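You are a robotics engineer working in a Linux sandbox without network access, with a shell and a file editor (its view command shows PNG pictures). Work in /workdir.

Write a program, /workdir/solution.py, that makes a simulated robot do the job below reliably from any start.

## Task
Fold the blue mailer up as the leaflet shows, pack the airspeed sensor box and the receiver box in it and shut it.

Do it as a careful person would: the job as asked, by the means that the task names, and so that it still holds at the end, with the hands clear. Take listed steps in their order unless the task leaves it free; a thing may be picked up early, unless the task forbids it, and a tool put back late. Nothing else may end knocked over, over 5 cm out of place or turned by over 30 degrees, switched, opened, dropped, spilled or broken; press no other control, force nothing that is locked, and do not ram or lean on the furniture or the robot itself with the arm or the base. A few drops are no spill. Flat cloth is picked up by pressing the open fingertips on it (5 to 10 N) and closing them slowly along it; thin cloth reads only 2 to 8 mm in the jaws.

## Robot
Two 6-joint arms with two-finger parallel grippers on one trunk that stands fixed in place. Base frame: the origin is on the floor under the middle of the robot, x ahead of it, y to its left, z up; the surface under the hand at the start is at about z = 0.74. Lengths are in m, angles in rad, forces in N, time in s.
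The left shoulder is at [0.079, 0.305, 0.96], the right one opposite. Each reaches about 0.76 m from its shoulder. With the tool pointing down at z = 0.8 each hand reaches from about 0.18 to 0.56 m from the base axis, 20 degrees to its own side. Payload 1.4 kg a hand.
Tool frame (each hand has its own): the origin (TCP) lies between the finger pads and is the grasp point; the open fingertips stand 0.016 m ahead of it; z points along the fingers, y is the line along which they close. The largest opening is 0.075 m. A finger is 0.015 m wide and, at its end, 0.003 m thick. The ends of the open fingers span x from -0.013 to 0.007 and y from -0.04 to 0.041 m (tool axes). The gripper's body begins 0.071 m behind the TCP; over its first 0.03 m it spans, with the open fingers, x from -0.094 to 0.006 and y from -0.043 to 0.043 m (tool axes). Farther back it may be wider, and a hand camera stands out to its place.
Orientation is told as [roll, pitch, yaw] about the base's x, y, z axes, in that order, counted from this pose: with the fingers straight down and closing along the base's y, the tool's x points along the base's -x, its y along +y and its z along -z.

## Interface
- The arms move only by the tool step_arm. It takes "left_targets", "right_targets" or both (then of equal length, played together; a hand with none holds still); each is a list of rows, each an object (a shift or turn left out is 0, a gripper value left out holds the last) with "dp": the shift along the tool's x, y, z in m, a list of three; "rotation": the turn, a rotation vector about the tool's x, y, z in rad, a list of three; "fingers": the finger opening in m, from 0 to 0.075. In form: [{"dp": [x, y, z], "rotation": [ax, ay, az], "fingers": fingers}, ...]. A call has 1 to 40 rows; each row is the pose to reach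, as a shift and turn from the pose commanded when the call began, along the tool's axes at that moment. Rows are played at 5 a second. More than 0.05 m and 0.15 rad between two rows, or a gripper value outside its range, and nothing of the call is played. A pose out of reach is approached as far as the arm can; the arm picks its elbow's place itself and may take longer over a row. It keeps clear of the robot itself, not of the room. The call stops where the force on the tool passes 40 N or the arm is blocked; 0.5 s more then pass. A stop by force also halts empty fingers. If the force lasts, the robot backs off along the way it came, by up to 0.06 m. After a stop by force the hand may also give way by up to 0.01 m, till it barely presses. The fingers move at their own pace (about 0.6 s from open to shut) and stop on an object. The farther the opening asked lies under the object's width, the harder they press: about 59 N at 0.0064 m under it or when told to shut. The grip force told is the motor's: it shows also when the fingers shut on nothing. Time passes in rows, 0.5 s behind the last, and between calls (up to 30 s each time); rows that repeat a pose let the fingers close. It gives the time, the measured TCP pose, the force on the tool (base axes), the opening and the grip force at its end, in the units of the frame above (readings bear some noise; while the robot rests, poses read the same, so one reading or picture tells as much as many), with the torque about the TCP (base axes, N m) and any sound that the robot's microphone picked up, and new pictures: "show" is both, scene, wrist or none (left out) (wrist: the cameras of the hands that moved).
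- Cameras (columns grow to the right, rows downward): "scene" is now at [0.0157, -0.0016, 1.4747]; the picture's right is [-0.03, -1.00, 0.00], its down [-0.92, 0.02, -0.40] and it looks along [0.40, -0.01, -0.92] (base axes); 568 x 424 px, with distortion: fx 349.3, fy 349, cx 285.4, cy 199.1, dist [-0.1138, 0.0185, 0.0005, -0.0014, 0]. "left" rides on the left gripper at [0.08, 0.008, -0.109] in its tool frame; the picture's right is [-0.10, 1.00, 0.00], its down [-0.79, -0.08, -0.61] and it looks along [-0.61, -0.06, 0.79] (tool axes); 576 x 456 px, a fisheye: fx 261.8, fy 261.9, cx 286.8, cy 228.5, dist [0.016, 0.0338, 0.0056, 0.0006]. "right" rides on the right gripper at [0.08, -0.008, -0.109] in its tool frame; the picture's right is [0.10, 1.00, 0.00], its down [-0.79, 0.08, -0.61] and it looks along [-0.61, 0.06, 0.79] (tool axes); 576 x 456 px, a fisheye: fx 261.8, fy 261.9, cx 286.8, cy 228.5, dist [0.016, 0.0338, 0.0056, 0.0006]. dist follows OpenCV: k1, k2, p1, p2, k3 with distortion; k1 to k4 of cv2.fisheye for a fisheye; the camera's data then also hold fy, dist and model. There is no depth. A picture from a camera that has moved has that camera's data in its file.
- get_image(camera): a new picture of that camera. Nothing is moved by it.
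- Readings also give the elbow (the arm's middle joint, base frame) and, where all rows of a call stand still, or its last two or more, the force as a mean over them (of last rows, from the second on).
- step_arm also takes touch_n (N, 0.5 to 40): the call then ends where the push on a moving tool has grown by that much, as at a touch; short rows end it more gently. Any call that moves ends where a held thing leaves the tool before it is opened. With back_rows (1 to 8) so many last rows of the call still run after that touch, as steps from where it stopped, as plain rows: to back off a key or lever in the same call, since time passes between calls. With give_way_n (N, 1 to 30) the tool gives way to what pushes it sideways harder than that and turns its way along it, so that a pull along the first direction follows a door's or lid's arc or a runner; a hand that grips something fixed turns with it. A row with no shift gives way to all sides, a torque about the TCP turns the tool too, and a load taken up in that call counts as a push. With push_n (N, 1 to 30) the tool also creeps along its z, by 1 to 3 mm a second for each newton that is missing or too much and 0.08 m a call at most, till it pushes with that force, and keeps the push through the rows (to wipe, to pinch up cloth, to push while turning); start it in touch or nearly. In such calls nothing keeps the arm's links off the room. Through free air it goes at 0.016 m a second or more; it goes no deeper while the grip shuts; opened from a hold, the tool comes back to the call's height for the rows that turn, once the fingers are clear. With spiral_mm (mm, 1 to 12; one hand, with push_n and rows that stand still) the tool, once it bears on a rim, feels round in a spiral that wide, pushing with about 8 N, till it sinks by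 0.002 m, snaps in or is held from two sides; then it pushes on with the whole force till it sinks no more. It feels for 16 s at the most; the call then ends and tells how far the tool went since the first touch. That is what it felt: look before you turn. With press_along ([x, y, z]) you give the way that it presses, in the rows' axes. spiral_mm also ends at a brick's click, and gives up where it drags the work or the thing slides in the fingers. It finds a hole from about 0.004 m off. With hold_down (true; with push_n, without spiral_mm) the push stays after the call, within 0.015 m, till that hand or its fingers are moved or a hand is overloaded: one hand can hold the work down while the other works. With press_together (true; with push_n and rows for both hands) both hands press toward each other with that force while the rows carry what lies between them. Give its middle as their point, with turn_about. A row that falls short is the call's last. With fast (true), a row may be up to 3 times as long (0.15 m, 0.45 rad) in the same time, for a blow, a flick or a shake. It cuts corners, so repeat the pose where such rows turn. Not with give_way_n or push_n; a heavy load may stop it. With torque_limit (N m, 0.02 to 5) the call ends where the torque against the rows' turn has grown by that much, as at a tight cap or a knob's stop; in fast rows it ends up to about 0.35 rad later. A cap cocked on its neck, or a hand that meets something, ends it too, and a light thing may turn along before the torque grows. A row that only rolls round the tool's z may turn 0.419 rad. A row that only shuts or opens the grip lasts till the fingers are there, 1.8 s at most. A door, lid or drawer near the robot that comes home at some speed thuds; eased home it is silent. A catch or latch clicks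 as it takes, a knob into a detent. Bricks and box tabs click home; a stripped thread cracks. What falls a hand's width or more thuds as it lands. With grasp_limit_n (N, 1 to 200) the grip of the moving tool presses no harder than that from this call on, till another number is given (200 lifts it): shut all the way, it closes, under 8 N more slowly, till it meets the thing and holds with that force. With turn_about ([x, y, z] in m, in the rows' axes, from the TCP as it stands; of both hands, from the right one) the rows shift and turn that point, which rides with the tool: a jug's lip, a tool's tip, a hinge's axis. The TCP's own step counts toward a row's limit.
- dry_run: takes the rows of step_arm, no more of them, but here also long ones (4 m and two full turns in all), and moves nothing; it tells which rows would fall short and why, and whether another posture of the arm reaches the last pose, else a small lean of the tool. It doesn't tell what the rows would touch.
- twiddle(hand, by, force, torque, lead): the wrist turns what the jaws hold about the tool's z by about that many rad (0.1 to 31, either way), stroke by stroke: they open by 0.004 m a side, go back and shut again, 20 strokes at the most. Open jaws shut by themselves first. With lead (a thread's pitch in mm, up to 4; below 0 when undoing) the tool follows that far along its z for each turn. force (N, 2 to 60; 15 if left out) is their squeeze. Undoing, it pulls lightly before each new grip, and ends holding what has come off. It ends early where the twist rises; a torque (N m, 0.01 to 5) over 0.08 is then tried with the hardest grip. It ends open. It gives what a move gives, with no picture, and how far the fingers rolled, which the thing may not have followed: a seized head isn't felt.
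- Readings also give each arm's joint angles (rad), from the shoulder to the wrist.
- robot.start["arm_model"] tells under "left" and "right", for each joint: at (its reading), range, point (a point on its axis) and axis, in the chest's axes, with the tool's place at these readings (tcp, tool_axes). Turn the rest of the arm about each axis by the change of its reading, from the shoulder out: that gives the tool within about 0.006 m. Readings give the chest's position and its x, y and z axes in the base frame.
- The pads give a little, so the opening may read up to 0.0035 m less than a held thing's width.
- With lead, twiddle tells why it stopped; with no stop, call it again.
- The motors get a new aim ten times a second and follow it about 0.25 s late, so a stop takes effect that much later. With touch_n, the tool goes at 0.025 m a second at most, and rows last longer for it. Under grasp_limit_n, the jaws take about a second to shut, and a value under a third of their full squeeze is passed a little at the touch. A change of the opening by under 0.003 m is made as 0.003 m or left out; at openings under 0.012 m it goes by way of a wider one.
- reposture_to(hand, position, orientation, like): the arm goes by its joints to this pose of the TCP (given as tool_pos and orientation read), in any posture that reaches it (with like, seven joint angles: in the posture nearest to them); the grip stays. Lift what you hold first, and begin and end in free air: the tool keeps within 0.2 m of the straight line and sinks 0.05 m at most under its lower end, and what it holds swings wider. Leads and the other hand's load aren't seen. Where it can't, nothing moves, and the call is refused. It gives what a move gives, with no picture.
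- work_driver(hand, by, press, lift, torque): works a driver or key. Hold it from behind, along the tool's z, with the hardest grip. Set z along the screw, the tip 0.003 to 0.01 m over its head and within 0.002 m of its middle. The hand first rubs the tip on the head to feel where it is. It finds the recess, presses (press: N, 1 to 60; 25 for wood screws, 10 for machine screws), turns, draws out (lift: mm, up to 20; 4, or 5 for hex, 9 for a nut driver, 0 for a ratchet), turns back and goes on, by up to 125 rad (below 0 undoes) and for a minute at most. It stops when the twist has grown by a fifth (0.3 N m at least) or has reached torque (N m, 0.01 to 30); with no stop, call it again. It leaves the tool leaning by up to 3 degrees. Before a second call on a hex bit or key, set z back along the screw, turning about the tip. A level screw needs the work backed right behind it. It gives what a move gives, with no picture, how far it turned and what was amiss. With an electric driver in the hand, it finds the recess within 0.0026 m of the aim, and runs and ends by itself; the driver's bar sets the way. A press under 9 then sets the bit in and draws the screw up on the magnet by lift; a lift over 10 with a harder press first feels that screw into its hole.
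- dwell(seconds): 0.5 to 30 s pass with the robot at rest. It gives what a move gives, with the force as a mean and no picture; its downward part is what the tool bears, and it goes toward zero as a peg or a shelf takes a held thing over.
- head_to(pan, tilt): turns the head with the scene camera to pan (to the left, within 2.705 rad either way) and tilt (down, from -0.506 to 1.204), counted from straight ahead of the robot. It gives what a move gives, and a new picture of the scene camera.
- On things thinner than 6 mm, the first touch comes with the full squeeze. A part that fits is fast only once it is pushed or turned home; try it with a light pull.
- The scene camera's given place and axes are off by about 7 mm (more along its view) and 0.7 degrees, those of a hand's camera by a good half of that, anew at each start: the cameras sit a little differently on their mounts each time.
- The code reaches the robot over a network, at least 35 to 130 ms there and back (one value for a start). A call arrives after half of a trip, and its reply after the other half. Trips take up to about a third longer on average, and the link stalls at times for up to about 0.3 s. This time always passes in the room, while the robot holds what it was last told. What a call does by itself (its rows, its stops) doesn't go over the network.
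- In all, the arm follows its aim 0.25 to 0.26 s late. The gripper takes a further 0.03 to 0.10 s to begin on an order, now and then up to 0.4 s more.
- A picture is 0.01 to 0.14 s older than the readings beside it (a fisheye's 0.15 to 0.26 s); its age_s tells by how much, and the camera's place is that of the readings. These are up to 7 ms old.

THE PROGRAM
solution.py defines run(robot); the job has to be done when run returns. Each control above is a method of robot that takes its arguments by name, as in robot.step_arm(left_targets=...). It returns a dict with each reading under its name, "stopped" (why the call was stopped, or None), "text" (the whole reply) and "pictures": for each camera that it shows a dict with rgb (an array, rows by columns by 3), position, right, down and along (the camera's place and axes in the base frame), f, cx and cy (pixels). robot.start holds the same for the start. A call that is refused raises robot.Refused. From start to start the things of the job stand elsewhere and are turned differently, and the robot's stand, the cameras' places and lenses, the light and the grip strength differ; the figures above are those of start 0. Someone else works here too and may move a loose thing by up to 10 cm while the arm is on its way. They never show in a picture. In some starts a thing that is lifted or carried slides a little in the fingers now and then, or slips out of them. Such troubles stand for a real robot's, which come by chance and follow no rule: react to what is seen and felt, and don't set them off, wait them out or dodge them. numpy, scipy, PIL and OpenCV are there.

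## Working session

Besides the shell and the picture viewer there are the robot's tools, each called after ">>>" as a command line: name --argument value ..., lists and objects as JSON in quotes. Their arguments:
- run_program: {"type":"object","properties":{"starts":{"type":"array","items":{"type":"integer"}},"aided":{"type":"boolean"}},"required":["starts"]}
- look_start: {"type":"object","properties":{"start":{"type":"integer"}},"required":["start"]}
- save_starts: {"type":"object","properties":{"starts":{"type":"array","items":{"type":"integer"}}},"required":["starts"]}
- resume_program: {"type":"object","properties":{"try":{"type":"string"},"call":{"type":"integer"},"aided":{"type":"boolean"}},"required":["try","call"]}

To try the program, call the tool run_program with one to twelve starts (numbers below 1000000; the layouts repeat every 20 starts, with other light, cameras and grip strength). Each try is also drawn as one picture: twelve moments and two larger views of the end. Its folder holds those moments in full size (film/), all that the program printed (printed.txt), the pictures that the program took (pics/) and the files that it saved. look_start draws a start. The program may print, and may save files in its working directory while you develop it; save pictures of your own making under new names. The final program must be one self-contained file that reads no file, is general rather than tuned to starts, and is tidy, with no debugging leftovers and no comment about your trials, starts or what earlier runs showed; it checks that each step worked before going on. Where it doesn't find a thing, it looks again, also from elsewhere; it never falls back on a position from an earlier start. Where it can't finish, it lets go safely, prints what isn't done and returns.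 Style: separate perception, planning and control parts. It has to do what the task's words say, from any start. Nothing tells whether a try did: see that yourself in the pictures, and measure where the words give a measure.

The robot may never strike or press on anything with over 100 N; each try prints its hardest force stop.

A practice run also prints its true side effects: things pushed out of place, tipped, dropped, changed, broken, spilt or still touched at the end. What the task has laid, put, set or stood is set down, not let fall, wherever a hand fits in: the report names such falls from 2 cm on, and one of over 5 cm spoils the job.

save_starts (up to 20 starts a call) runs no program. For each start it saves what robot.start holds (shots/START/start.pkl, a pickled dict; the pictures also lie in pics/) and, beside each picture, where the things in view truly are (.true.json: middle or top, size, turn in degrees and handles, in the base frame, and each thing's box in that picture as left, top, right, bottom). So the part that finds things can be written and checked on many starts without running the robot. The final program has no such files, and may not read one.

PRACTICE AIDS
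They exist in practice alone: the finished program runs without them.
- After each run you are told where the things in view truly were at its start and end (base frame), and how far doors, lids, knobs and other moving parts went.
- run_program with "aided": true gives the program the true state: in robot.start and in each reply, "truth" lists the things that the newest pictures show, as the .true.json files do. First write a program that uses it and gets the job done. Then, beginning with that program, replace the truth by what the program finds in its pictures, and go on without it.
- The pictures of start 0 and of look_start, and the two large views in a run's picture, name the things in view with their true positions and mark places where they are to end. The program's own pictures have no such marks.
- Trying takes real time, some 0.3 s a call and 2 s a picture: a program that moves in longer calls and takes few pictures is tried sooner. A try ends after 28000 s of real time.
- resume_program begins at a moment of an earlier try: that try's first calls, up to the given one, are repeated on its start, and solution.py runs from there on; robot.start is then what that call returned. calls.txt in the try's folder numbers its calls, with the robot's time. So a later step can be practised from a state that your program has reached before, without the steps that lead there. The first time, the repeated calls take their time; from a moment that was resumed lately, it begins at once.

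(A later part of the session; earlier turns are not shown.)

>>> run_program --starts '[120,121,122,123,124,125,126,127,128,129,130,131]'

```text
start 120: the program ran to its end; ended at 978 s after 455 calls; force stops 0; side effects: none; picture: runs/121_start120/film.png
truly, at the start (base frame, m): blue mailer middle [0.315, -0.169, 0.741], turned -75.0 degrees; airspeed sensor box middle [0.493, 0.107, 0.749], turned -1.0 degrees; blue mailer inside top [0.319, -0.168, 0.743], turned -75.0 degrees; receiver box middle [0.515, -0.366, 0.749], turned -86.0 degrees; spruce stringer middle [0.367, 0.372, 0.758], turned 0.0 degrees; carbon tube middle [0.367, 0.412, 0.759], turned 0.0 degrees; leading edge strip middle [0.367, 0.325, 0.765], turned 0.0 degrees; strip holder middle [0.367, 0.33, 0.75], turned -90.0 degrees; clamp bar middle [0.337, -0.665, 0.746], turned -90.0 degrees; trailing edge strip middle [0.367, 0.262, 0.76], turned 0.0 degrees; battery pack middle [0.357, -0.515, 0.75], turned -86.0 degrees; autopilot middle [0.462, -0.515, 0.748], turned -180.0 degrees; peg strip middle [0.337, -0.815, 0.749], turned -90.0 degrees; blue mailer right inner wall middle [0.367, -0.356, 0.741], turned to 0.0 degrees (shut 90.0, open 0.0); blue mailer right front ear middle [0.262, -0.303, 0.741], turned to -0.0 degrees (shut 90.0, open 0.0); blue mailer right wall top middle [0.358, -0.323, 0.741], turned to 0.0 degrees (shut 90.0, open 0.0)
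truly, at the end (base frame, m): blue mailer right wall top middle [0.434, -0.181, 0.805], turned to 80.5 degrees (shut 90.0, open 0.0); blue mailer left wall top middle [0.427, -0.001, 0.805], turned to 80.3 degrees (shut 90.0, open 0.0); blue mailer right outer wall middle [0.434, -0.185, 0.773], turned to 89.6 degrees (shut 90.0, open 0.0); blue mailer left outer wall middle [0.427, 0.002, 0.773], turned to 89.6 degrees (shut 90.0, open 0.0); blue mailer right inner wall middle [0.434, -0.177, 0.775], turned to 98.8 degrees (shut 90.0, open 0.0); blue mailer left inner wall middle [0.428, -0.005, 0.775], turned to 99.0 degrees (shut 90.0, open 0.0); blue mailer front wall middle [0.374, -0.093, 0.773], turned to 89.2 degrees (shut 90.0, open 0.0); blue mailer lid middle [0.431, -0.091, 0.802], turned to 91.2 degrees (shut 90.0, open 0.0); trailing edge strip middle [0.367, 0.262, 0.76], turned 0.0 degrees; blue mailer back wall middle [0.486, -0.089, 0.773], turned to 91.2 degrees (shut 90.0, open 0.0); leading edge strip middle [0.367, 0.325, 0.765], turned 0.0 degrees; battery pack middle [0.357, -0.515, 0.75], turned -86.0 degrees; strip holder middle [0.367, 0.33, 0.75], turned -90.0 degrees; autopilot middle [0.462, -0.515, 0.748], turned -180.0 degrees; spruce stringer middle [0.367, 0.372, 0.758], turned 0.0 degrees; antenna holder middle [0.552, -0.515, 0.75], turned -90.0 degrees
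truly, parts that move: blue mailer right inner wall turns from 90 (shut) to 0 (open) degrees: 0 at the start, 0 to 106.5 on the way, 98.8 at the end; blue mailer right front ear turns from 90 (shut) to 0 (open) degrees: -0 at the start, -13.7 to 162.1 on the way, 89.5 at the end; blue mailer right wall top turns from 90 (shut) to 0 (open) degrees: 0 at the start, -0.1 to 98.9 on the way, 80.5 at the end; blue mailer back wall turns from 90 (shut) to 0 (open) degrees: -0 at the start, -0 to 91.2 on the way, 91.2 at the end; blue mailer front wall turns from 90 (shut) to 0 (open) degrees: 0 at the start, 0 to 141.5 on the way, 89.2 at the end; blue mailer right outer wall turns from 90 (shut) to 0 (open) degrees: -0 at the start, -6.8 to 90.5 on the way, 89.6 at the end; blue mailer right back ear turns from 90 (shut) to 0 (open) degrees: 0 at the start, -15.7 to 157.5 on the way, 89.5 at the end; blue mailer left outer wall turns from 90 (shut) to 0 (open) degrees: -0 at the start, -0 to 91.2 on the way, 89.6 at the end

start 121: the program ran to its end; ended at 961 s after 466 calls; force stops 0; side effects: none; picture: runs/121_start121/film.png
truly, at the start (base frame, m): blue mailer middle [0.238, -0.03, 0.741], turned -90.0 degrees; airspeed sensor box middle [0.468, 0.168, 0.749], turned -36.0 degrees; blue mailer inside top [0.242, -0.03, 0.743], turned -90.0 degrees; receiver box middle [0.489, -0.219, 0.749], turned 60.0 degrees; clamp bar middle [0.287, -0.615, 0.746], turned -90.0 degrees; battery pack middle [0.307, -0.465, 0.75], turned -86.0 degrees; autopilot middle [0.412, -0.465, 0.748], turned -180.0 degrees; carbon tube middle [0.317, 0.462, 0.759], turned 0.0 degrees; satellite antenna middle [0.502, -0.465, 0.773], turned -90.0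 degrees; spruce stringer middle [0.317, 0.422, 0.758], turned 0.0 degrees; leading edge strip middle [0.317, 0.375, 0.765], turned 0.0 degrees; strip holder middle [0.317, 0.38, 0.75], turned -90.0 degrees; antenna holder middle [0.502, -0.465, 0.75], turned -90.0 degrees; trailing edge strip middle [0.317, 0.312, 0.76], turned 0.0 degrees; peg strip middle [0.287, -0.765, 0.749], turned -90.0 degrees; tail servo middle [0.387, -0.87, 0.762], turned 0.0 degrees
truly, at the end (base frame, m): blue mailer middle [0.421, -0.036, 0.741], turned -83.0 degrees; blue mailer right wall top middle [0.432, -0.125, 0.805], turned to 80.4 degrees (shut 90.0, open 0.0); blue mailer left wall top middle [0.41, 0.054, 0.805], turned to 80.6 degrees (shut 90.0, open 0.0); blue mailer right outer wall middle [0.433, -0.128, 0.773], turned to 89.6 degrees (shut 90.0, open 0.0); blue mailer left outer wall middle [0.41, 0.057, 0.773], turned to 89.6 degrees (shut 90.0, open 0.0); blue mailer right inner wall middle [0.432, -0.121, 0.775], turned to 98.9 degrees (shut 90.0, open 0.0); blue mailer left inner wall middle [0.411, 0.05, 0.775], turned to 98.7 degrees (shut 90.0, open 0.0); blue mailer lid middle [0.422, -0.036, 0.802], turned to 91.2 degrees (shut 90.0, open 0.0); blue mailer front wall middle [0.365, -0.042, 0.773], turned to 89.2 degrees (shut 90.0, open 0.0); trailing edge strip middle [0.317, 0.312, 0.76], turned 0.0 degrees; blue mailer back wall middle [0.477, -0.029, 0.773], turned to 91.2 degrees (shut 90.0, open 0.0); leading edge strip middle [0.317, 0.375, 0.765], turned 0.0 degrees; battery pack middle [0.307, -0.465, 0.75], turned -86.0 degrees; autopilot middle [0.412, -0.465, 0.748], turned -180.0 degrees; strip holder middle [0.317, 0.38, 0.75], turned -90.0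 degrees; satellite antenna middle [0.502, -0.465, 0.773], turned -90.0 degrees
truly, parts that move: blue mailer right back ear turns from 90 (shut) to 0 (open) degrees: 0 at the start, -13 to 159 on the way, 89.5 at the end; blue mailer left inner wall turns from 90 (shut) to 0 (open) degrees: 0 at the start, 0 to 111.3 on the way, 98.7 at the end; blue mailer left back ear turns from 90 (shut) to 0 (open) degrees: 0 at the start, -13 to 153.9 on the way, 89.5 at the end; blue mailer right wall top turns from 90 (shut) to 0 (open) degrees: 0 at the start, -0.2 to 98.9 on the way, 80.4 at the end; blue mailer right outer wall turns from 90 (shut) to 0 (open) degrees: -0 at the start, -7.3 to 90.5 on the way, 89.6 at the end; blue mailer right lid wing turns from 90 (shut) to 0 (open) degrees: 0 at the start, 0 to 168.4 on the way, 100.9 at the end; blue mailer left wall top turns from 90 (shut) to 0 (open) degrees: 0 at the start, 0 to 86.5 on the way, 80.6 at the end; blue mailer right inner wall turns from 90 (shut) to 0 (open) degrees: 0 at the start, 0 to 107.3 on the way, 98.9 at the end
set aside (airspeed sensor box): the airspeed sensor box is not between the fingers

start 122: the program ran to its end; ended at 919 s after 421 calls; force stops 0; side effects: none; picture: runs/121_start122/film.png
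truly, at the start (base frame, m): blue mailer middle [0.245, 0.1, 0.741], turned -67.0 degrees; airspeed sensor box middle [0.509, 0.387, 0.749], turned 153.0 degrees; blue mailer inside top [0.249, 0.102, 0.743], turned -67.0 degrees; receiver box middle [0.483, -0.153, 0.749], turned 66.0 degrees; carbon tube middle [0.317, 0.612, 0.759], turned 0.0 degrees; spruce stringer middle [0.317, 0.572, 0.758], turned 0.0 degrees; leading edge strip middle [0.317, 0.525, 0.765], turned 0.0 degrees; clamp bar middle [0.287, -0.465, 0.746], turned -90.0 degrees; battery pack middle [0.307, -0.315, 0.75], turned -86.0 degrees; strip holder middle [0.317, 0.53, 0.75], turned -90.0 degrees; autopilot middle [0.412, -0.315, 0.748], turned -180.0 degrees; trailing edge strip middle [0.317, 0.462, 0.76], turned 0.0 degrees; satellite antenna middle [0.502, -0.315, 0.773], turned -90.0 degrees; antenna holder middle [0.502, -0.315, 0.75], turned -90.0 degrees; peg strip middle [0.287, -0.615, 0.749], turned -90.0 degrees; blue mailer right inner wall middle [0.321, -0.079, 0.741], turned to 0.0 degrees (shut 90.0, open 0.0)
truly, at the end (base frame, m): blue mailer right wall top middle [0.424, -0.027, 0.805], turned to 80.4 degrees (shut 90.0, open 0.0); blue mailer left wall top middle [0.418, 0.154, 0.805], turned to 79.8 degrees (shut 90.0, open 0.0); blue mailer right outer wall middle [0.424, -0.03, 0.773], turned to 89.6 degrees (shut 90.0, open 0.0); blue mailer left outer wall middle [0.417, 0.157, 0.773], turned to 89.6 degrees (shut 90.0, open 0.0); blue mailer right inner wall middle [0.424, -0.023, 0.775], turned to 98.8 degrees (shut 90.0, open 0.0); blue mailer left inner wall middle [0.418, 0.15, 0.775], turned to 99.4 degrees (shut 90.0, open 0.0); blue mailer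 lid middle [0.421, 0.064, 0.802], turned to 91.2 degrees (shut 90.0, open 0.0); blue mailer front wall middle [0.364, 0.061, 0.773], turned to 89.2 degrees (shut 90.0, open 0.0); battery pack middle [0.307, -0.315, 0.75], turned -86.0 degrees; autopilot middle [0.412, -0.315, 0.748], turned -180.0 degrees; trailing edge strip middle [0.317, 0.462, 0.76], turned 0.0 degrees; satellite antenna middle [0.502, -0.315, 0.773], turned -90.0 degrees; antenna holder middle [0.502, -0.315, 0.75], turned -90.0 degrees; leading edge strip middle [0.317, 0.525, 0.765], turned 0.0 degrees; strip holder middle [0.317, 0.53, 0.75], turned -90.0 degrees; spruce stringer middle [0.317, 0.572, 0.758], turned 0.0 degrees
truly, parts that move: blue mailer right inner wall turns from 90 (shut) to 0 (open) degrees: 0 at the start, 0 to 107.4 on the way, 98.8 at the end; blue mailer back wall turns from 90 (shut) to 0 (open) degrees: -0 at the start, -0 to 91.2 on the way, 91.2 at the end; blue mailer left back ear turns from 90 (shut) to 0 (open) degrees: 0 at the start, -12.3 to 155.6 on the way, 89.5 at the end; blue mailer lid turns from 90 (shut) to 0 (open) degrees: -0 at the start, -7.2 to 91.2 on the way, 91.2 at the end; blue mailer left lid wing turns from 90 (shut) to 0 (open) degrees: 0 at the start, -2 to 163.4 on the way, 97.9 at the end; blue mailer right wall top turns from 90 (shut) to 0 (open) degrees: 0 at the start, -0.1 to 98.2 on the way, 80.4 at the end; blue mailer left outer wall turns from 90 (shut) to 0 (open) degrees: -0 at the start, -0 to 91.6 on the way, 89.6 at the end; blue mailer right back ear turns from 90 (shut) to 0 (open) degrees: 0 at the start, -12.3 to 156 on the way, 89.5 at the end

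start 123: the program ran to its end; ended at 978 s after 448 calls; force stops 0; side effects: none; picture: runs/121_start123/film.png
truly, at the start (base frame, m): blue mailer middle [0.306, 0.028, 0.741], turned -102.0 degrees; airspeed sensor box middle [0.511, 0.203, 0.749], turned -154.0 degrees; blue mailer inside top [0.31, 0.027, 0.743], turned -102.0 degrees; receiver box middle [0.5, -0.211, 0.749], turned -60.0 degrees; spruce stringer middle [0.367, 0.522, 0.758], turned 0.0 degrees; carbon tube middle [0.367, 0.562, 0.759], turned 0.0 degrees; clamp bar middle [0.337, -0.515, 0.746], turned -90.0 degrees; leading edge strip middle [0.367, 0.475, 0.765], turned 0.0 degrees; strip holder middle [0.367, 0.48, 0.75], turned -90.0 degrees; trailing edge strip middle [0.367, 0.412, 0.76], turned 0.0 degrees; battery pack middle [0.357, -0.365, 0.75], turned -86.0 degrees; peg strip middle [0.337, -0.665, 0.749], turned -90.0 degrees; autopilot middle [0.462, -0.365, 0.748], turned -180.0 degrees; satellite antenna middle [0.552, -0.365, 0.773], turned -90.0 degrees; antenna holder middle [0.552, -0.365, 0.75], turned -90.0 degrees; tail servo middle [0.437, -0.77, 0.762], turned 0.0 degrees
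truly, at the end (base frame, m): blue mailer right wall top middle [0.413, -0.067, 0.805], turned to 80.4 degrees (shut 90.0, open 0.0); blue mailer left wall top middle [0.417, 0.113, 0.805], turned to 79.3 degrees (shut 90.0, open 0.0); blue mailer right outer wall middle [0.413, -0.07, 0.773], turned to 89.6 degrees (shut 90.0, open 0.0); blue mailer right inner wall middle [0.413, -0.063, 0.775], turned to 98.9 degrees (shut 90.0, open 0.0); blue mailer left outer wall middle [0.417, 0.117, 0.773], turned to 89.7 degrees (shut 90.0, open 0.0); blue mailer left inner wall middle [0.417, 0.109, 0.775], turned to 99.9 degrees (shut 90.0, open 0.0); blue mailer lid middle [0.415, 0.023, 0.802], turned to 91.2 degrees (shut 90.0, open 0.0); blue mailer front wall middle [0.358, 0.024, 0.773], turned to 89.2 degrees (shut 90.0, open 0.0); trailing edge strip middle [0.367, 0.412, 0.76], turned 0.0 degrees; battery pack middle [0.357, -0.365, 0.75], turned -86.0 degrees; autopilot middle [0.462, -0.365, 0.748], turned -180.0 degrees; leading edge strip middle [0.367, 0.475, 0.765], turned 0.0 degrees; strip holder middle [0.367, 0.48, 0.75], turned -90.0 degrees; satellite antenna middle [0.552, -0.365, 0.773], turned -90.0 degrees; antenna holder middle [0.552, -0.365, 0.75], turned -90.0 degrees; spruce stringer middle [0.367, 0.522, 0.758], turned 0.0 degrees
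truly, parts that move: blue mailer left wall top turns from 90 (shut) to 0 (open) degrees: 0 at the start, 0 to 86.6 on the way, 79.3 at the end; blue mailer left outer wall turns from 90 (shut) to 0 (open) degrees: -0 at the start, -0 to 91.5 on the way, 89.7 at the end; blue mailer left inner wall turns from 90 (shut) to 0 (open) degrees: 0 at the start, 0 to 109.8 on the way, 99.9 at the end; blue mailer right inner wall turns from 90 (shut) to 0 (open) degrees: 0 at the start, 0 to 107.5 on the way, 98.9 at the end; blue mailer right wall top turns from 90 (shut) to 0 (open) degrees: 0 at the start, -0.2 to 99.1 on the way, 80.4 at the end; blue mailer right back ear turns from 90 (shut) to 0 (open) degrees: 0 at the start, -9.6 to 157.3 on the way, 89.5 at the end; blue mailer left front ear turns from 90 (shut) to 0 (open) degrees: -0 at the start, -14.2 to 164.1 on the way, 89.5 at the end; blue mailer right outer wall turns from 90 (shut) to 0 (open) degrees: -0 at the start, -3.8 to 90.5 on the way, 89.6 at the end

start 124: the program ran to its end; ended at 983 s after 448 calls; force stops 0; side effects: none; picture: runs/121_start124/film.png
truly, at the start (base frame, m): blue mailer middle [0.261, 0.084, 0.741], turned -93.0 degrees; airspeed sensor box middle [0.381, 0.366, 0.749], turned -81.0 degrees; blue mailer inside top [0.265, 0.084, 0.743], turned -93.0 degrees; receiver box middle [0.45, -0.15, 0.749], turned 39.0 degrees; blue mailer right outer wall middle [0.255, -0.041, 0.741], turned to -0.0 degrees (shut 90.0, open 0.0); blue mailer right wall top middle [0.253, -0.076, 0.741], turned to 0.0 degrees (shut 90.0, open 0.0); blue mailer right back ear middle [0.342, -0.035, 0.741], turned to 0.0 degrees (shut 90.0, open 0.0); blue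 mailer left inner wall middle [0.271, 0.278, 0.741], turned to 0.0 degrees (shut 90.0, open 0.0); blue mailer right inner wall middle [0.252, -0.11, 0.741], turned to 0.0 degrees (shut 90.0, open 0.0); blue mailer left wall top middle [0.269, 0.244, 0.741], turned to 0.0 degrees (shut 90.0, open 0.0); blue mailer right front ear middle [0.169, -0.027, 0.741], turned to -0.0 degrees (shut 90.0, open 0.0); blue mailer left back ear middle [0.353, 0.195, 0.741], turned to 0.0 degrees (shut 90.0, open 0.0); blue mailer left outer wall middle [0.267, 0.209, 0.741], turned to -0.0 degrees (shut 90.0, open 0.0); blue mailer back wall middle [0.349, 0.08, 0.741], turned to -0.0 degrees (shut 90.0, open 0.0); trailing edge strip middle [0.317, 0.462, 0.76], turned 0.0 degrees; blue mailer front wall middle [0.174, 0.088, 0.741], turned to 0.0 degrees (shut 90.0, open 0.0)
truly, at the end (base frame, m): blue mailer right wall top middle [0.421, -0.026, 0.805], turned to 80.3 degrees (shut 90.0, open 0.0); blue mailer left wall top middle [0.424, 0.154, 0.805], turned to 80.0 degrees (shut 90.0, open 0.0); blue mailer right outer wall middle [0.421, -0.03, 0.773], turned to 89.6 degrees (shut 90.0, open 0.0); blue mailer left outer wall middle [0.424, 0.157, 0.773], turned to 89.6 degrees (shut 90.0, open 0.0); blue mailer right inner wall middle [0.421, -0.023, 0.775], turned to 98.9 degrees (shut 90.0, open 0.0); blue mailer left inner wall middle [0.423, 0.15, 0.775], turned to 99.2 degrees (shut 90.0, open 0.0); blue mailer lid middle [0.423, 0.064, 0.802], turned to 91.2 degrees (shut 90.0, open 0.0); blue mailer front wall middle [0.365, 0.064, 0.773], turned to 89.2 degrees (shut 90.0, open 0.0); battery pack middle [0.307, -0.315, 0.75], turned -86.0 degrees; trailing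 edge strip middle [0.317, 0.462, 0.76], turned 0.0 degrees; autopilot middle [0.412, -0.315, 0.748], turned -180.0 degrees; satellite antenna middle [0.502, -0.315, 0.773], turned -90.0 degrees; antenna holder middle [0.502, -0.315, 0.75], turned -90.0 degrees; leading edge strip middle [0.317, 0.525, 0.765], turned 0.0 degrees; strip holder middle [0.317, 0.53, 0.75], turned -90.0 degrees; mailer leaflet middle [0.669, 0.085, 0.873], turned -94.0 degrees
truly, parts that move: blue mailer right outer wall turns from 90 (shut) to 0 (open) degrees: -0 at the start, -5.2 to 90.4 on the way, 89.6 at the end; blue mailer right wall top turns from 90 (shut) to 0 (open) degrees: 0 at the start, -0.1 to 99.4 on the way, 80.3 at the end; blue mailer right back ear turns from 90 (shut) to 0 (open) degrees: 0 at the start, -11.2 to 152.1 on the way, 89.5 at the end; blue mailer left inner wall turns from 90 (shut) to 0 (open) degrees: 0 at the start, 0 to 111.5 on the way, 99.2 at the end; blue mailer right inner wall turns from 90 (shut) to 0 (open) degrees: 0 at the start, 0 to 107 on the way, 98.9 at the end; blue mailer left wall top turns from 90 (shut) to 0 (open) degrees: 0 at the start, 0 to 89.4 on the way, 80 at the end; blue mailer right front ear turns from 90 (shut) to 0 (open) degrees: -0 at the start, -14.1 to 166.4 on the way, 89.5 at the end; blue mailer left back ear turns from 90 (shut) to 0 (open) degrees: 0 at the start, -11.2 to 156.3 on the way, 89.5 at the end

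start 125: the program ran to its end; ended at 1002 s after 470 calls; force stops 0; side effects: none; picture: runs/121_start125/film.png
truly, at the start (base frame, m): blue mailer middle [0.263, 0.073, 0.741], turned -114.0 degrees; airspeed sensor box middle [0.463, 0.262, 0.749], turned -119.0 degrees; blue mailer inside top [0.267, 0.072, 0.743], turned -114.0 degrees; receiver box middle [0.35, -0.212, 0.749], turned 40.0 degrees; blue mailer right back ear middle [0.295, -0.067, 0.741], turned to 0.0 degrees (shut 90.0, open 0.0); blue mailer left wall top middle [0.329, 0.219, 0.741], turned to 0.0 degrees (shut 90.0, open 0.0); blue mailer left outer wall middle [0.315, 0.187, 0.741], turned to -0.0 degrees (shut 90.0, open 0.0); blue mailer left inner wall middle [0.343, 0.25, 0.741], turned to 0.0 degrees (shut 90.0, open 0.0); blue mailer right outer wall middle [0.212, -0.041, 0.741], turned to -0.0 degrees (shut 90.0, open 0.0); blue mailer right wall top middle [0.198, -0.073, 0.741], turned to 0.0 degrees (shut 90.0, open 0.0); blue mailer left back ear middle [0.39, 0.143, 0.741], turned to 0.0 degrees (shut 90.0, open 0.0); blue mailer right inner wall middle [0.184, -0.104, 0.741], turned to 0.0 degrees (shut 90.0, open 0.0); blue mailer left front ear middle [0.231, 0.214, 0.741], turned to -0.0 degrees (shut 90.0, open 0.0); blue mailer right lid wing middle [0.38, -0.094, 0.741], turned to 0.0 degrees (shut 90.0, open 0.0); blue mailer back wall middle [0.344, 0.037, 0.741], turned to -0.0 degrees (shut 90.0, open 0.0); blue mailer right front ear middle [0.137, 0.004, 0.741], turned to -0.0 degrees (shut 90.0, open 0.0)
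truly, at the end (base frame, m): blue mailer right wall top middle [0.419, -0.072, 0.805], turned to 80.4 degrees (shut 90.0, open 0.0); blue mailer left wall top middle [0.422, 0.109, 0.805], turned to 78.9 degrees (shut 90.0, open 0.0); blue mailer right outer wall middle [0.419, -0.075, 0.773], turned to 89.6 degrees (shut 90.0, open 0.0); blue mailer right inner wall middle [0.419, -0.068, 0.775], turned to 98.9 degrees (shut 90.0, open 0.0); blue mailer left outer wall middle [0.422, 0.112, 0.773], turned to 89.7 degrees (shut 90.0, open 0.0); blue mailer left inner wall middle [0.422, 0.105, 0.775], turned to 100.3 degrees (shut 90.0, open 0.0); blue mailer lid middle [0.421, 0.018, 0.802], turned to 91.2 degrees (shut 90.0, open 0.0); blue mailer front wall middle [0.364, 0.019, 0.773], turned to 89.2 degrees (shut 90.0, open 0.0); trailing edge strip middle [0.317, 0.412, 0.76], turned 0.0 degrees; battery pack middle [0.307, -0.365, 0.75], turned -86.0 degrees; autopilot middle [0.412, -0.365, 0.748], turned -180.0 degrees; satellite antenna middle [0.502, -0.365, 0.773], turned -90.0 degrees; antenna holder middle [0.502, -0.365, 0.75], turned -90.0 degrees; leading edge strip middle [0.317, 0.475, 0.765], turned 0.0 degrees; strip holder middle [0.317, 0.48, 0.75], turned -90.0 degrees; mailer leaflet middle [0.666, 0.029, 0.873], turned -89.0 degrees
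truly, parts that move: blue mailer right back ear turns from 90 (shut) to 0 (open) degrees: 0 at the start, -13 to 157.2 on the way, 89.5 at the end; blue mailer left wall top turns from 90 (shut) to 0 (open) degrees: 0 at the start, 0 to 90 on the way, 78.9 at the end; blue mailer left outer wall turns from 90 (shut) to 0 (open) degrees: -0 at the start, -0 to 91.6 on the way, 89.7 at the end; blue mailer left inner wall turns from 90 (shut) to 0 (open) degrees: 0 at the start, 0 to 113.3 on the way, 100.3 at the end; blue mailer right outer wall turns from 90 (shut) to 0 (open) degrees: -0 at the start, -7.2 to 90.5 on the way, 89.6 at the end; blue mailer right wall top turns from 90 (shut) to 0 (open) degrees: 0 at the start, -0.2 to 98.9 on the way, 80.4 at the end; blue mailer left back ear turns from 90 (shut) to 0 (open) degrees: 0 at the start, -13 to 156.6 on the way, 89.5 at the end; blue mailer right inner wall turns from 90 (shut) to 0 (open) degrees: 0 at the start, 0 to 106.8 on the way, 98.9 at the end

start 126: the program ran to its end; ended at 924 s after 427 calls; force stops 0; side effects: none; picture: runs/121_start126/film.png
truly, at the start (base frame, m): blue mailer middle [0.351, -0.069, 0.741], turned -64.0 degrees; airspeed sensor box middle [0.612, 0.164, 0.749], turned 10.0 degrees; blue mailer inside top [0.355, -0.067, 0.743], turned -64.0 degrees; receiver box middle [0.599, -0.231, 0.749], turned 15.0 degrees; blue mailer right front ear middle [0.324, -0.21, 0.741], turned to -0.0 degrees (shut 90.0, open 0.0); blue mailer right outer wall middle [0.406, -0.181, 0.741], turned to -0.0 degrees (shut 90.0, open 0.0); blue mailer right wall top middle [0.422, -0.212, 0.741], turned to 0.0 degrees (shut 90.0, open 0.0); blue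 mailer right inner wall middle [0.437, -0.243, 0.741], turned to 0.0 degrees (shut 90.0, open 0.0); blue mailer front wall middle [0.272, -0.107, 0.741], turned to 0.0 degrees (shut 90.0, open 0.0); blue mailer right back ear middle [0.48, -0.134, 0.741], turned to 0.0 degrees (shut 90.0, open 0.0); leading edge strip middle [0.417, 0.425, 0.765], turned 0.0 degrees; spruce stringer middle [0.417, 0.472, 0.758], turned 0.0 degrees; battery pack middle [0.407, -0.415, 0.75], turned -86.0 degrees; carbon tube middle [0.417, 0.512, 0.759], turned 0.0 degrees; trailing edge strip middle [0.417, 0.362, 0.76], turned 0.0 degrees; strip holder middle [0.417, 0.43, 0.75], turned -90.0 degrees
truly, at the end (base frame, m): blue mailer right wall top middle [0.429, -0.088, 0.805], turned to 80.7 degrees (shut 90.0, open 0.0); blue mailer left wall top middle [0.42, 0.092, 0.805], turned to 80.2 degrees (shut 90.0, open 0.0); blue mailer right outer wall middle [0.429, -0.091, 0.773], turned to 89.6 degrees (shut 90.0, open 0.0); blue mailer right inner wall middle [0.428, -0.084, 0.775], turned to 98.6 degrees (shut 90.0, open 0.0); blue mailer left outer wall middle [0.42, 0.095, 0.773], turned to 89.6 degrees (shut 90.0, open 0.0); blue mailer left inner wall middle [0.42, 0.088, 0.775], turned to 99.1 degrees (shut 90.0, open 0.0); blue mailer lid middle [0.425, 0.002, 0.802], turned to 91.3 degrees (shut 90.0, open 0.0); blue mailer front wall middle [0.367, -0.001, 0.773], turned to 89.2 degrees (shut 90.0, open 0.0); trailing edge strip middle [0.417, 0.362, 0.76], turned 0.0 degrees; battery pack middle [0.407, -0.415, 0.75], turned -86.0 degrees; leading edge strip middle [0.417, 0.425, 0.765], turned 0.0 degrees; strip holder middle [0.417, 0.43, 0.75], turned -90.0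 degrees; autopilot middle [0.512, -0.415, 0.748], turned -180.0 degrees; satellite antenna middle [0.602, -0.415, 0.773], turned -90.0 degrees; carbon tube middle [0.417, 0.512, 0.759], turned 0.0 degrees; antenna holder middle [0.602, -0.415, 0.75], turned -90.0 degrees
truly, parts that move: blue mailer right front ear turns from 90 (shut) to 0 (open) degrees: -0 at the start, -13.5 to 164.6 on the way, 89.5 at the end; blue mailer right outer wall turns from 90 (shut) to 0 (open) degrees: -0 at the start, -7.3 to 90.5 on the way, 89.6 at the end; blue mailer right wall top turns from 90 (shut) to 0 (open) degrees: 0 at the start, -0.2 to 98.9 on the way, 80.7 at the end; blue mailer right inner wall turns from 90 (shut) to 0 (open) degrees: 0 at the start, 0 to 109.4 on the way, 98.6 at the end; blue mailer front wall turns from 90 (shut) to 0 (open) degrees: 0 at the start, 0 to 141.4 on the way, 89.2 at the end; blue mailer right back ear turns from 90 (shut) to 0 (open) degrees: 0 at the start, -13.1 to 157.9 on the way, 89.5 at the end; blue mailer left inner wall turns from 90 (shut) to 0 (open) degrees: 0 at the start, 0 to 113 on the way, 99.1 at the end; blue mailer left wall top turns from 90 (shut) to 0 (open) degrees: 0 at the start, 0 to 91.1 on the way, 80.2 at the end

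start 127: the program ran to its end; ended at 936 s after 443 calls; force stops 0; side effects: none; picture: runs/121_start127/film.png
truly, at the start (base frame, m): blue mailer middle [0.422, 0.048, 0.741], turned -83.0 degrees; airspeed sensor box middle [0.621, 0.273, 0.749], turned 85.0 degrees; blue mailer inside top [0.426, 0.048, 0.743], turned -83.0 degrees; receiver box middle [0.667, -0.115, 0.749], turned 167.0 degrees; blue mailer right front ear middle [0.349, -0.077, 0.741], turned to -0.0 degrees (shut 90.0, open 0.0); blue mailer right wall top middle [0.441, -0.111, 0.741], turned to 0.0 degrees (shut 90.0, open 0.0); blue mailer right outer wall middle [0.436, -0.076, 0.741], turned to -0.0 degrees (shut 90.0, open 0.0); blue mailer right inner wall middle [0.445, -0.145, 0.741], turned to 0.0 degrees (shut 90.0, open 0.0); blue mailer front wall middle [0.335, 0.037, 0.741], turned to 0.0 degrees (shut 90.0, open 0.0); leading edge strip middle [0.467, 0.475, 0.765], turned 0.0 degrees; spruce stringer middle [0.467, 0.522, 0.758], turned 0.0 degrees; trailing edge strip middle [0.467, 0.412, 0.76], turned 0.0 degrees; strip holder middle [0.467, 0.48, 0.75], turned -90.0 degrees; carbon tube middle [0.467, 0.562, 0.759], turned 0.0 degrees; blue mailer right back ear middle [0.521, -0.056, 0.741], turned to 0.0 degrees (shut 90.0, open 0.0); blue mailer back wall middle [0.509, 0.058, 0.741], turned to -0.0 degrees (shut 90.0, open 0.0)
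truly, at the end (base frame, m): blue mailer right wall top middle [0.417, -0.072, 0.805], turned to 80.6 degrees (shut 90.0, open 0.0); blue mailer left wall top middle [0.424, 0.108, 0.805], turned to 79.6 degrees (shut 90.0, open 0.0); blue mailer right outer wall middle [0.417, -0.075, 0.773], turned to 89.6 degrees (shut 90.0, open 0.0); blue mailer right inner wall middle [0.418, -0.068, 0.775], turned to 98.7 degrees (shut 90.0, open 0.0); blue mailer left outer wall middle [0.424, 0.112, 0.773], turned to 89.7 degrees (shut 90.0, open 0.0); blue mailer left inner wall middle [0.424, 0.104, 0.775], turned to 99.7 degrees (shut 90.0, open 0.0); blue mailer lid middle [0.421, 0.018, 0.802], turned to 91.2 degrees (shut 90.0, open 0.0); blue mailer front wall middle [0.364, 0.02, 0.773], turned to 89.2 degrees (shut 90.0, open 0.0); trailing edge strip middle [0.467, 0.412, 0.76], turned 0.0 degrees; battery pack middle [0.457, -0.365, 0.75], turned -86.0 degrees; leading edge strip middle [0.467, 0.475, 0.765], turned 0.0 degrees; autopilot middle [0.562, -0.365, 0.748], turned -180.0 degrees; strip holder middle [0.467, 0.48, 0.75], turned -90.0 degrees; satellite antenna middle [0.652, -0.365, 0.773], turned -90.0 degrees; clamp bar middle [0.437, -0.515, 0.746], turned -90.0 degrees; carbon tube middle [0.467, 0.562, 0.759], turned 0.0 degrees
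truly, parts that move: blue mailer right front ear turns from 90 (shut) to 0 (open) degrees: -0 at the start, -13.7 to 160.3 on the way, 89.5 at the end; blue mailer right wall top turns from 90 (shut) to 0 (open) degrees: 0 at the start, -0.1 to 98.8 on the way, 80.6 at the end; blue mailer right outer wall turns from 90 (shut) to 0 (open) degrees: -0 at the start, -7.4 to 90.5 on the way, 89.6 at the end; blue mailer right inner wall turns from 90 (shut) to 0 (open) degrees: 0 at the start, 0 to 107 on the way, 98.7 at the end; blue mailer front wall turns from 90 (shut) to 0 (open) degrees: 0 at the start, 0 to 141.5 on the way, 89.2 at the end; blue mailer right back ear turns from 90 (shut) to 0 (open) degrees: 0 at the start, -12.2 to 157.6 on the way, 89.5 at the end; blue mailer back wall turns from 90 (shut) to 0 (open) degrees: -0 at the start, -0 to 91.2 on the way, 91.2 at the end; blue mailer left front ear turns from 90 (shut) to 0 (open) degrees: -0 at the start, -13.7 to 165 on the way, 89.5 at the end

start 128: the program ran to its end; ended at 931 s after 434 calls; force stops 0; side effects: none; picture: runs/121_start128/film.png
truly, at the start (base frame, m): blue mailer middle [0.273, 0.013, 0.741], turned -97.0 degrees; airspeed sensor box middle [0.512, 0.215, 0.749], turned 42.0 degrees; blue mailer inside top [0.277, 0.013, 0.743], turned -97.0 degrees; receiver box middle [0.42, -0.215, 0.749], turned 17.0 degrees; clamp bar middle [0.287, -0.565, 0.746], turned -90.0 degrees; battery pack middle [0.307, -0.415, 0.75], turned -86.0 degrees; autopilot middle [0.412, -0.415, 0.748], turned -180.0 degrees; leading edge strip middle [0.317, 0.425, 0.765], turned 0.0 degrees; spruce stringer middle [0.317, 0.472, 0.758], turned 0.0 degrees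; carbon tube middle [0.317, 0.512, 0.759], turned 0.0 degrees; satellite antenna middle [0.502, -0.415, 0.773], turned -90.0 degrees; strip holder middle [0.317, 0.43, 0.75], turned -90.0 degrees; trailing edge strip middle [0.317, 0.362, 0.76], turned 0.0 degrees; antenna holder middle [0.502, -0.415, 0.75], turned -90.0 degrees; peg strip middle [0.287, -0.715, 0.749], turned -90.0 degrees; blue mailer left inner wall middle [0.297, 0.206, 0.741], turned to 0.0 degrees (shut 90.0, open 0.0)
truly, at the end (base frame, m): blue mailer left wall top middle [0.416, 0.089, 0.805], turned to 80.3 degrees (shut 90.0, open 0.0); blue mailer right wall top middle [0.43, -0.09, 0.805], turned to 80.3 degrees (shut 90.0, open 0.0); blue mailer left outer wall middle [0.416, 0.093, 0.773], turned to 89.6 degrees (shut 90.0, open 0.0); blue mailer right outer wall middle [0.43, -0.094, 0.773], turned to 89.6 degrees (shut 90.0, open 0.0); blue mailer left inner wall middle [0.417, 0.086, 0.775], turned to 98.9 degrees (shut 90.0, open 0.0); blue mailer right inner wall middle [0.429, -0.087, 0.775], turned to 99.0 degrees (shut 90.0, open 0.0); blue mailer lid middle [0.423, 0.0, 0.802], turned to 91.2 degrees (shut 90.0, open 0.0); blue mailer front wall middle [0.366, -0.005, 0.773], turned to 89.2 degrees (shut 90.0, open 0.0); trailing edge strip middle [0.317, 0.362, 0.76], turned 0.0 degrees; battery pack middle [0.307, -0.415, 0.75], turned -86.0 degrees; autopilot middle [0.412, -0.415, 0.748], turned -180.0 degrees; leading edge strip middle [0.317, 0.425, 0.765], turned 0.0 degrees; satellite antenna middle [0.502, -0.415, 0.773], turned -90.0 degrees; strip holder middle [0.317, 0.43, 0.75], turned -90.0 degrees; antenna holder middle [0.502, -0.415, 0.75], turned -90.0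 degrees; spruce stringer middle [0.317, 0.472, 0.758], turned 0.0 degrees
truly, parts that move: blue mailer left inner wall turns from 90 (shut) to 0 (open) degrees: 0 at the start, 0 to 111.4 on the way, 98.9 at the end; blue mailer left wall top turns from 90 (shut) to 0 (open) degrees: 0 at the start, 0 to 91.5 on the way, 80.3 at the end; blue mailer left outer wall turns from 90 (shut) to 0 (open) degrees: -0 at the start, -0 to 91.5 on the way, 89.6 at the end; blue mailer right back ear turns from 90 (shut) to 0 (open) degrees: 0 at the start, -13.7 to 157.1 on the way, 89.5 at the end; blue mailer right inner wall turns from 90 (shut) to 0 (open) degrees: 0 at the start, 0 to 107 on the way, 99 at the end; blue mailer right wall top turns from 90 (shut) to 0 (open) degrees: 0 at the start, -0.2 to 98.1 on the way, 80.3 at the end; blue mailer left back ear turns from 90 (shut) to 0 (open) degrees: 0 at the start, -13.7 to 155.6 on the way, 89.5 at the end; blue mailer right outer wall turns from 90 (shut) to 0 (open) degrees: -0 at the start, -11 to 90.5 on the way, 89.6 at the end

start 129: the program ran to its end; ended at 946 s after 440 calls; force stops 0; side effects: none; picture: runs/121_start129/film.png
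truly, at the start (base frame, m): blue mailer middle [0.315, -0.036, 0.741], turned -68.0 degrees; airspeed sensor box middle [0.467, 0.218, 0.749], turned -48.0 degrees; blue mailer inside top [0.319, -0.035, 0.743], turned -68.0 degrees; receiver box middle [0.572, -0.236, 0.749], turned -75.0 degrees; carbon tube middle [0.367, 0.462, 0.759], turned 0.0 degrees; spruce stringer middle [0.367, 0.422, 0.758], turned 0.0 degrees; leading edge strip middle [0.367, 0.375, 0.765], turned 0.0 degrees; strip holder middle [0.367, 0.38, 0.75], turned -90.0 degrees; trailing edge strip middle [0.367, 0.312, 0.76], turned 0.0 degrees; battery pack middle [0.357, -0.465, 0.75], turned -86.0 degrees; clamp bar middle [0.337, -0.615, 0.746], turned -90.0 degrees; autopilot middle [0.462, -0.465, 0.748], turned -180.0 degrees; satellite antenna middle [0.552, -0.465, 0.773], turned -90.0 degrees; peg strip middle [0.337, -0.765, 0.749], turned -90.0 degrees; blue mailer right inner wall middle [0.387, -0.217, 0.741], turned to 0.0 degrees (shut 90.0, open 0.0); antenna holder middle [0.552, -0.465, 0.75], turned -90.0 degrees
truly, at the end (base frame, m): blue mailer right wall top middle [0.417, -0.131, 0.805], turned to 80.5 degrees (shut 90.0, open 0.0); blue mailer left wall top middle [0.412, 0.049, 0.805], turned to 80.6 degrees (shut 90.0, open 0.0); blue mailer right outer wall middle [0.418, -0.134, 0.773], turned to 89.6 degrees (shut 90.0, open 0.0); blue mailer left outer wall middle [0.412, 0.052, 0.773], turned to 89.6 degrees (shut 90.0, open 0.0); blue mailer right inner wall middle [0.417, -0.127, 0.775], turned to 98.7 degrees (shut 90.0, open 0.0); blue mailer left inner wall middle [0.412, 0.045, 0.775], turned to 98.6 degrees (shut 90.0, open 0.0); blue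 mailer lid middle [0.415, -0.041, 0.802], turned to 91.2 degrees (shut 90.0, open 0.0); blue mailer front wall middle [0.358, -0.043, 0.773], turned to 89.2 degrees (shut 90.0, open 0.0); trailing edge strip middle [0.367, 0.312, 0.76], turned 0.0 degrees; blue mailer back wall middle [0.471, -0.039, 0.773], turned to 91.2 degrees (shut 90.0, open 0.0); leading edge strip middle [0.367, 0.375, 0.765], turned 0.0 degrees; battery pack middle [0.357, -0.465, 0.75], turned -86.0 degrees; strip holder middle [0.367, 0.38, 0.75], turned -90.0 degrees; autopilot middle [0.462, -0.465, 0.748], turned -180.0 degrees; spruce stringer middle [0.367, 0.422, 0.758], turned 0.0 degrees; antenna holder middle [0.552, -0.465, 0.75], turned -90.0 degrees
truly, parts that move: blue mailer right inner wall turns from 90 (shut) to 0 (open) degrees: 0 at the start, 0 to 107.1 on the way, 98.7 at the end; blue mailer right outer wall turns from 90 (shut) to 0 (open) degrees: -0 at the start, -7.7 to 90.5 on the way, 89.6 at the end; blue mailer right front ear turns from 90 (shut) to 0 (open) degrees: -0 at the start, -14 to 163.8 on the way, 89.5 at the end; blue mailer right wall top turns from 90 (shut) to 0 (open) degrees: 0 at the start, -0.2 to 98.6 on the way, 80.5 at the end; blue mailer left back ear turns from 90 (shut) to 0 (open) degrees: 0 at the start, -14 to 153.9 on the way, 89.5 at the end; blue mailer left inner wall turns from 90 (shut) to 0 (open) degrees: 0 at the start, 0 to 113.4 on the way, 98.6 at the end; blue mailer left wall top turns from 90 (shut) to 0 (open) degrees: 0 at the start, 0 to 91.6 on the way, 80.6 at the end; blue mailer left outer wall turns from 90 (shut) to 0 (open) degrees: -0 at the start, -0 to 91.5 on the way, 89.6 at the end

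start 130: the program ran to its end; ended at 954 s after 434 calls; force stops 0; side effects: none; picture: runs/121_start130/film.png
truly, at the start (base frame, m): blue mailer middle [0.247, -0.039, 0.741], turned -82.0 degrees; airspeed sensor box middle [0.432, 0.213, 0.749], turned 91.0 degrees; blue mailer inside top [0.251, -0.039, 0.743], turned -82.0 degrees; receiver box middle [0.446, -0.272, 0.749], turned 84.0 degrees; blue mailer right inner wall middle [0.275, -0.231, 0.741], turned to 0.0 degrees (shut 90.0, open 0.0); blue mailer right wall top middle [0.27, -0.197, 0.741], turned to 0.0 degrees (shut 90.0, open 0.0); blue mailer right back ear middle [0.349, -0.141, 0.741], turned to 0.0 degrees (shut 90.0, open 0.0); spruce stringer middle [0.317, 0.422, 0.758], turned 0.0 degrees; carbon tube middle [0.317, 0.462, 0.759], turned 0.0 degrees; blue mailer right outer wall middle [0.265, -0.163, 0.741], turned to -0.0 degrees (shut 90.0, open 0.0); leading edge strip middle [0.317, 0.375, 0.765], turned 0.0 degrees; strip holder middle [0.317, 0.38, 0.75], turned -90.0 degrees; blue mailer right lid wing middle [0.435, -0.118, 0.741], turned to 0.0 degrees (shut 90.0, open 0.0); trailing edge strip middle [0.317, 0.312, 0.76], turned 0.0 degrees; blue mailer right front ear middle [0.178, -0.165, 0.741], turned to -0.0 degrees (shut 90.0, open 0.0); blue mailer back wall middle [0.334, -0.027, 0.741], turned to -0.0 degrees (shut 90.0, open 0.0)
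truly, at the end (base frame, m): blue mailer left wall top middle [0.414, 0.057, 0.805], turned to 79.7 degrees (shut 90.0, open 0.0); blue mailer right wall top middle [0.434, -0.122, 0.805], turned to 80.5 degrees (shut 90.0, open 0.0); blue mailer left outer wall middle [0.414, 0.06, 0.773], turned to 89.6 degrees (shut 90.0, open 0.0); blue mailer left inner wall middle [0.414, 0.053, 0.775], turned to 99.5 degrees (shut 90.0, open 0.0); blue mailer right outer wall middle [0.434, -0.126, 0.773], turned to 89.6 degrees (shut 90.0, open 0.0); blue mailer right inner wall middle [0.433, -0.119, 0.775], turned to 98.7 degrees (shut 90.0, open 0.0); blue mailer lid middle [0.424, -0.033, 0.802], turned to 91.2 degrees (shut 90.0, open 0.0); blue mailer front wall middle [0.367, -0.039, 0.773], turned to 89.2 degrees (shut 90.0, open 0.0); trailing edge strip middle [0.317, 0.312, 0.76], turned 0.0 degrees; leading edge strip middle [0.317, 0.375, 0.765], turned 0.0 degrees; strip holder middle [0.317, 0.38, 0.75], turned -90.0 degrees; autopilot middle [0.412, -0.465, 0.748], turned -180.0 degrees; battery pack middle [0.307, -0.465, 0.75], turned -86.0 degrees; satellite antenna middle [0.502, -0.465, 0.773], turned -90.0 degrees; antenna holder middle [0.502, -0.465, 0.75], turned -90.0 degrees; mailer leaflet middle [0.665, -0.028, 0.873], turned -86.0 degrees
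truly, parts that move: blue mailer right inner wall turns from 90 (shut) to 0 (open) degrees: 0 at the start, 0 to 106.6 on the way, 98.7 at the end; blue mailer right wall top turns from 90 (shut) to 0 (open) degrees: 0 at the start, -0.2 to 98.7 on the way, 80.5 at the end; blue mailer right back ear turns from 90 (shut) to 0 (open) degrees: 0 at the start, -13 to 158.9 on the way, 89.5 at the end; blue mailer right outer wall turns from 90 (shut) to 0 (open) degrees: -0 at the start, -6.2 to 90.5 on the way, 89.6 at the end; blue mailer right lid wing turns from 90 (shut) to 0 (open) degrees: 0 at the start, 0 to 166.2 on the way, 99.6 at the end; blue mailer right front ear turns from 90 (shut) to 0 (open) degrees: -0 at the start, -17.4 to 164.7 on the way, 89.5 at the end; blue mailer back wall turns from 90 (shut) to 0 (open) degrees: -0 at the start, -0 to 91.2 on the way, 91.2 at the end; blue mailer left back ear turns from 90 (shut) to 0 (open) degrees: 0 at the start, -13 to 157.4 on the way, 89.5 at the end

start 131: the program ran to its end; ended at 935 s after 440 calls; force stops 0; side effects: none; picture: runs/121_start131/film.png
truly, at the start (base frame, m): blue mailer middle [0.281, -0.11, 0.741], turned -106.0 degrees; airspeed sensor box middle [0.466, 0.136, 0.749], turned -101.0 degrees; blue mailer inside top [0.285, -0.112, 0.743], turned -106.0 degrees; receiver box middle [0.516, -0.346, 0.749], turned -24.0 degrees; carbon tube middle [0.317, 0.412, 0.759], turned 0.0 degrees; spruce stringer middle [0.317, 0.372, 0.758], turned 0.0 degrees; leading edge strip middle [0.317, 0.325, 0.765], turned 0.0 degrees; strip holder middle [0.317, 0.33, 0.75], turned -90.0 degrees; trailing edge strip middle [0.317, 0.262, 0.76], turned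 0.0 degrees; battery pack middle [0.307, -0.515, 0.75], turned -86.0 degrees; clamp bar middle [0.287, -0.665, 0.746], turned -90.0 degrees; autopilot middle [0.412, -0.515, 0.748], turned -180.0 degrees; blue mailer right inner wall middle [0.227, -0.297, 0.741], turned to 0.0 degrees (shut 90.0, open 0.0); blue mailer right wall top middle [0.237, -0.264, 0.741], turned to 0.0 degrees (shut 90.0, open 0.0); satellite antenna middle [0.502, -0.515, 0.773], turned -90.0 degrees; blue mailer right outer wall middle [0.247, -0.23, 0.741], turned to -0.0 degrees (shut 90.0, open 0.0)
truly, at the end (base frame, m): blue mailer left wall top middle [0.428, 0.005, 0.805], turned to 79.7 degrees (shut 90.0, open 0.0); blue mailer right wall top middle [0.444, -0.175, 0.805], turned to 80.5 degrees (shut 90.0, open 0.0); blue mailer right outer wall middle [0.445, -0.178, 0.773], turned to 89.6 degrees (shut 90.0, open 0.0); blue mailer left outer wall middle [0.428, 0.008, 0.773], turned to 89.6 degrees (shut 90.0, open 0.0); blue mailer right inner wall middle [0.444, -0.171, 0.775], turned to 98.8 degrees (shut 90.0, open 0.0); blue mailer left inner wall middle [0.429, 0.001, 0.775], turned to 99.6 degrees (shut 90.0, open 0.0); blue mailer front wall middle [0.38, -0.09, 0.773], turned to 89.2 degrees (shut 90.0, open 0.0); blue mailer lid middle [0.437, -0.085, 0.802], turned to 91.2 degrees (shut 90.0, open 0.0); trailing edge strip middle [0.317, 0.262, 0.76], turned 0.0 degrees; leading edge strip middle [0.317, 0.325, 0.765], turned 0.0 degrees; strip holder middle [0.317, 0.33, 0.75], turned -90.0 degrees; autopilot middle [0.412, -0.515, 0.748], turned -180.0 degrees; battery pack middle [0.307, -0.515, 0.75], turned -86.0 degrees; satellite antenna middle [0.502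, -0.515, 0.773], turned -90.0 degrees; spruce stringer middle [0.317, 0.372, 0.758], turned 0.0 degrees; antenna holder middle [0.502, -0.515, 0.75], turned -90.0 degrees
truly, parts that move: blue mailer right inner wall turns from 90 (shut) to 0 (open) degrees: 0 at the start, 0 to 107 on the way, 98.8 at the end; blue mailer right wall top turns from 90 (shut) to 0 (open) degrees: 0 at the start, -0.2 to 99.1 on the way, 80.5 at the end; blue mailer right outer wall turns from 90 (shut) to 0 (open) degrees: -0 at the start, -7 to 90.5 on the way, 89.6 at the end; blue mailer back wall turns from 90 (shut) to 0 (open) degrees: -0 at the start, -0 to 91.2 on the way, 91.2 at the end; blue mailer right back ear turns from 90 (shut) to 0 (open) degrees: 0 at the start, -12.8 to 157.3 on the way, 89.5 at the end; blue mailer left inner wall turns from 90 (shut) to 0 (open) degrees: 0 at the start, 0 to 112.4 on the way, 99.6 at the end; blue mailer lid turns from 90 (shut) to 0 (open) degrees: -0 at the start, -7.4 to 91.2 on the way, 91.2 at the end; blue mailer right lid wing turns from 90 (shut) to 0 (open) degrees: 0 at the start, 0 to 163.9 on the way, 98.2 at the end
```

```bash
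cd /workdir; cmp solution.py tmp/sol_121.py && echo same; wc -l solution.py; ls runs | tail -15; ls runs/121_start120 runs/121_start120/film; cat dev/pics.py
```

```text
same
2147 solution.py
118_start83
119_start72
120_start72
121_start120
121_start121
121_start122
121_start123
121_start124
121_start125
121_start126
121_start127
121_start128
121_start129
121_start130
121_start131
runs/121_start120:
calls.txt
film
film.png
pics
printed.txt
solution.py

runs/121_start120/film:
00_0s.png
01_36s.png
02_60s.png
03_99s.png
04_142s.png
05_179s.png
06_273s.png
07_370s.png
08_561s.png
09_776s.png
10_863s.png
11_978s.png
# python dev/pics.py RUN name1,name2 [cols]
import cv2,sys,numpy as np
ims=[]
for n in sys.argv[2].split(','):
    im=cv2.imread(f'/workdir/runs/{sys.argv[1]}/pics/{n}.png'); im=(255*(im/255.)**0.75).astype(np.uint8); cv2.putText(im,n,(5,20),0,.6,(0,255,255)); ims.append(im)
c=int(sys.argv[3]) if len(sys.argv)>3 else 3; ims+=[ims[0]*0]*(-len(ims)%c)
cv2.imwrite('/workdir/tmp/a.png',np.vstack([np.hstack(ims[i:i+c]) for i in range(0,len(ims),c)]))
```

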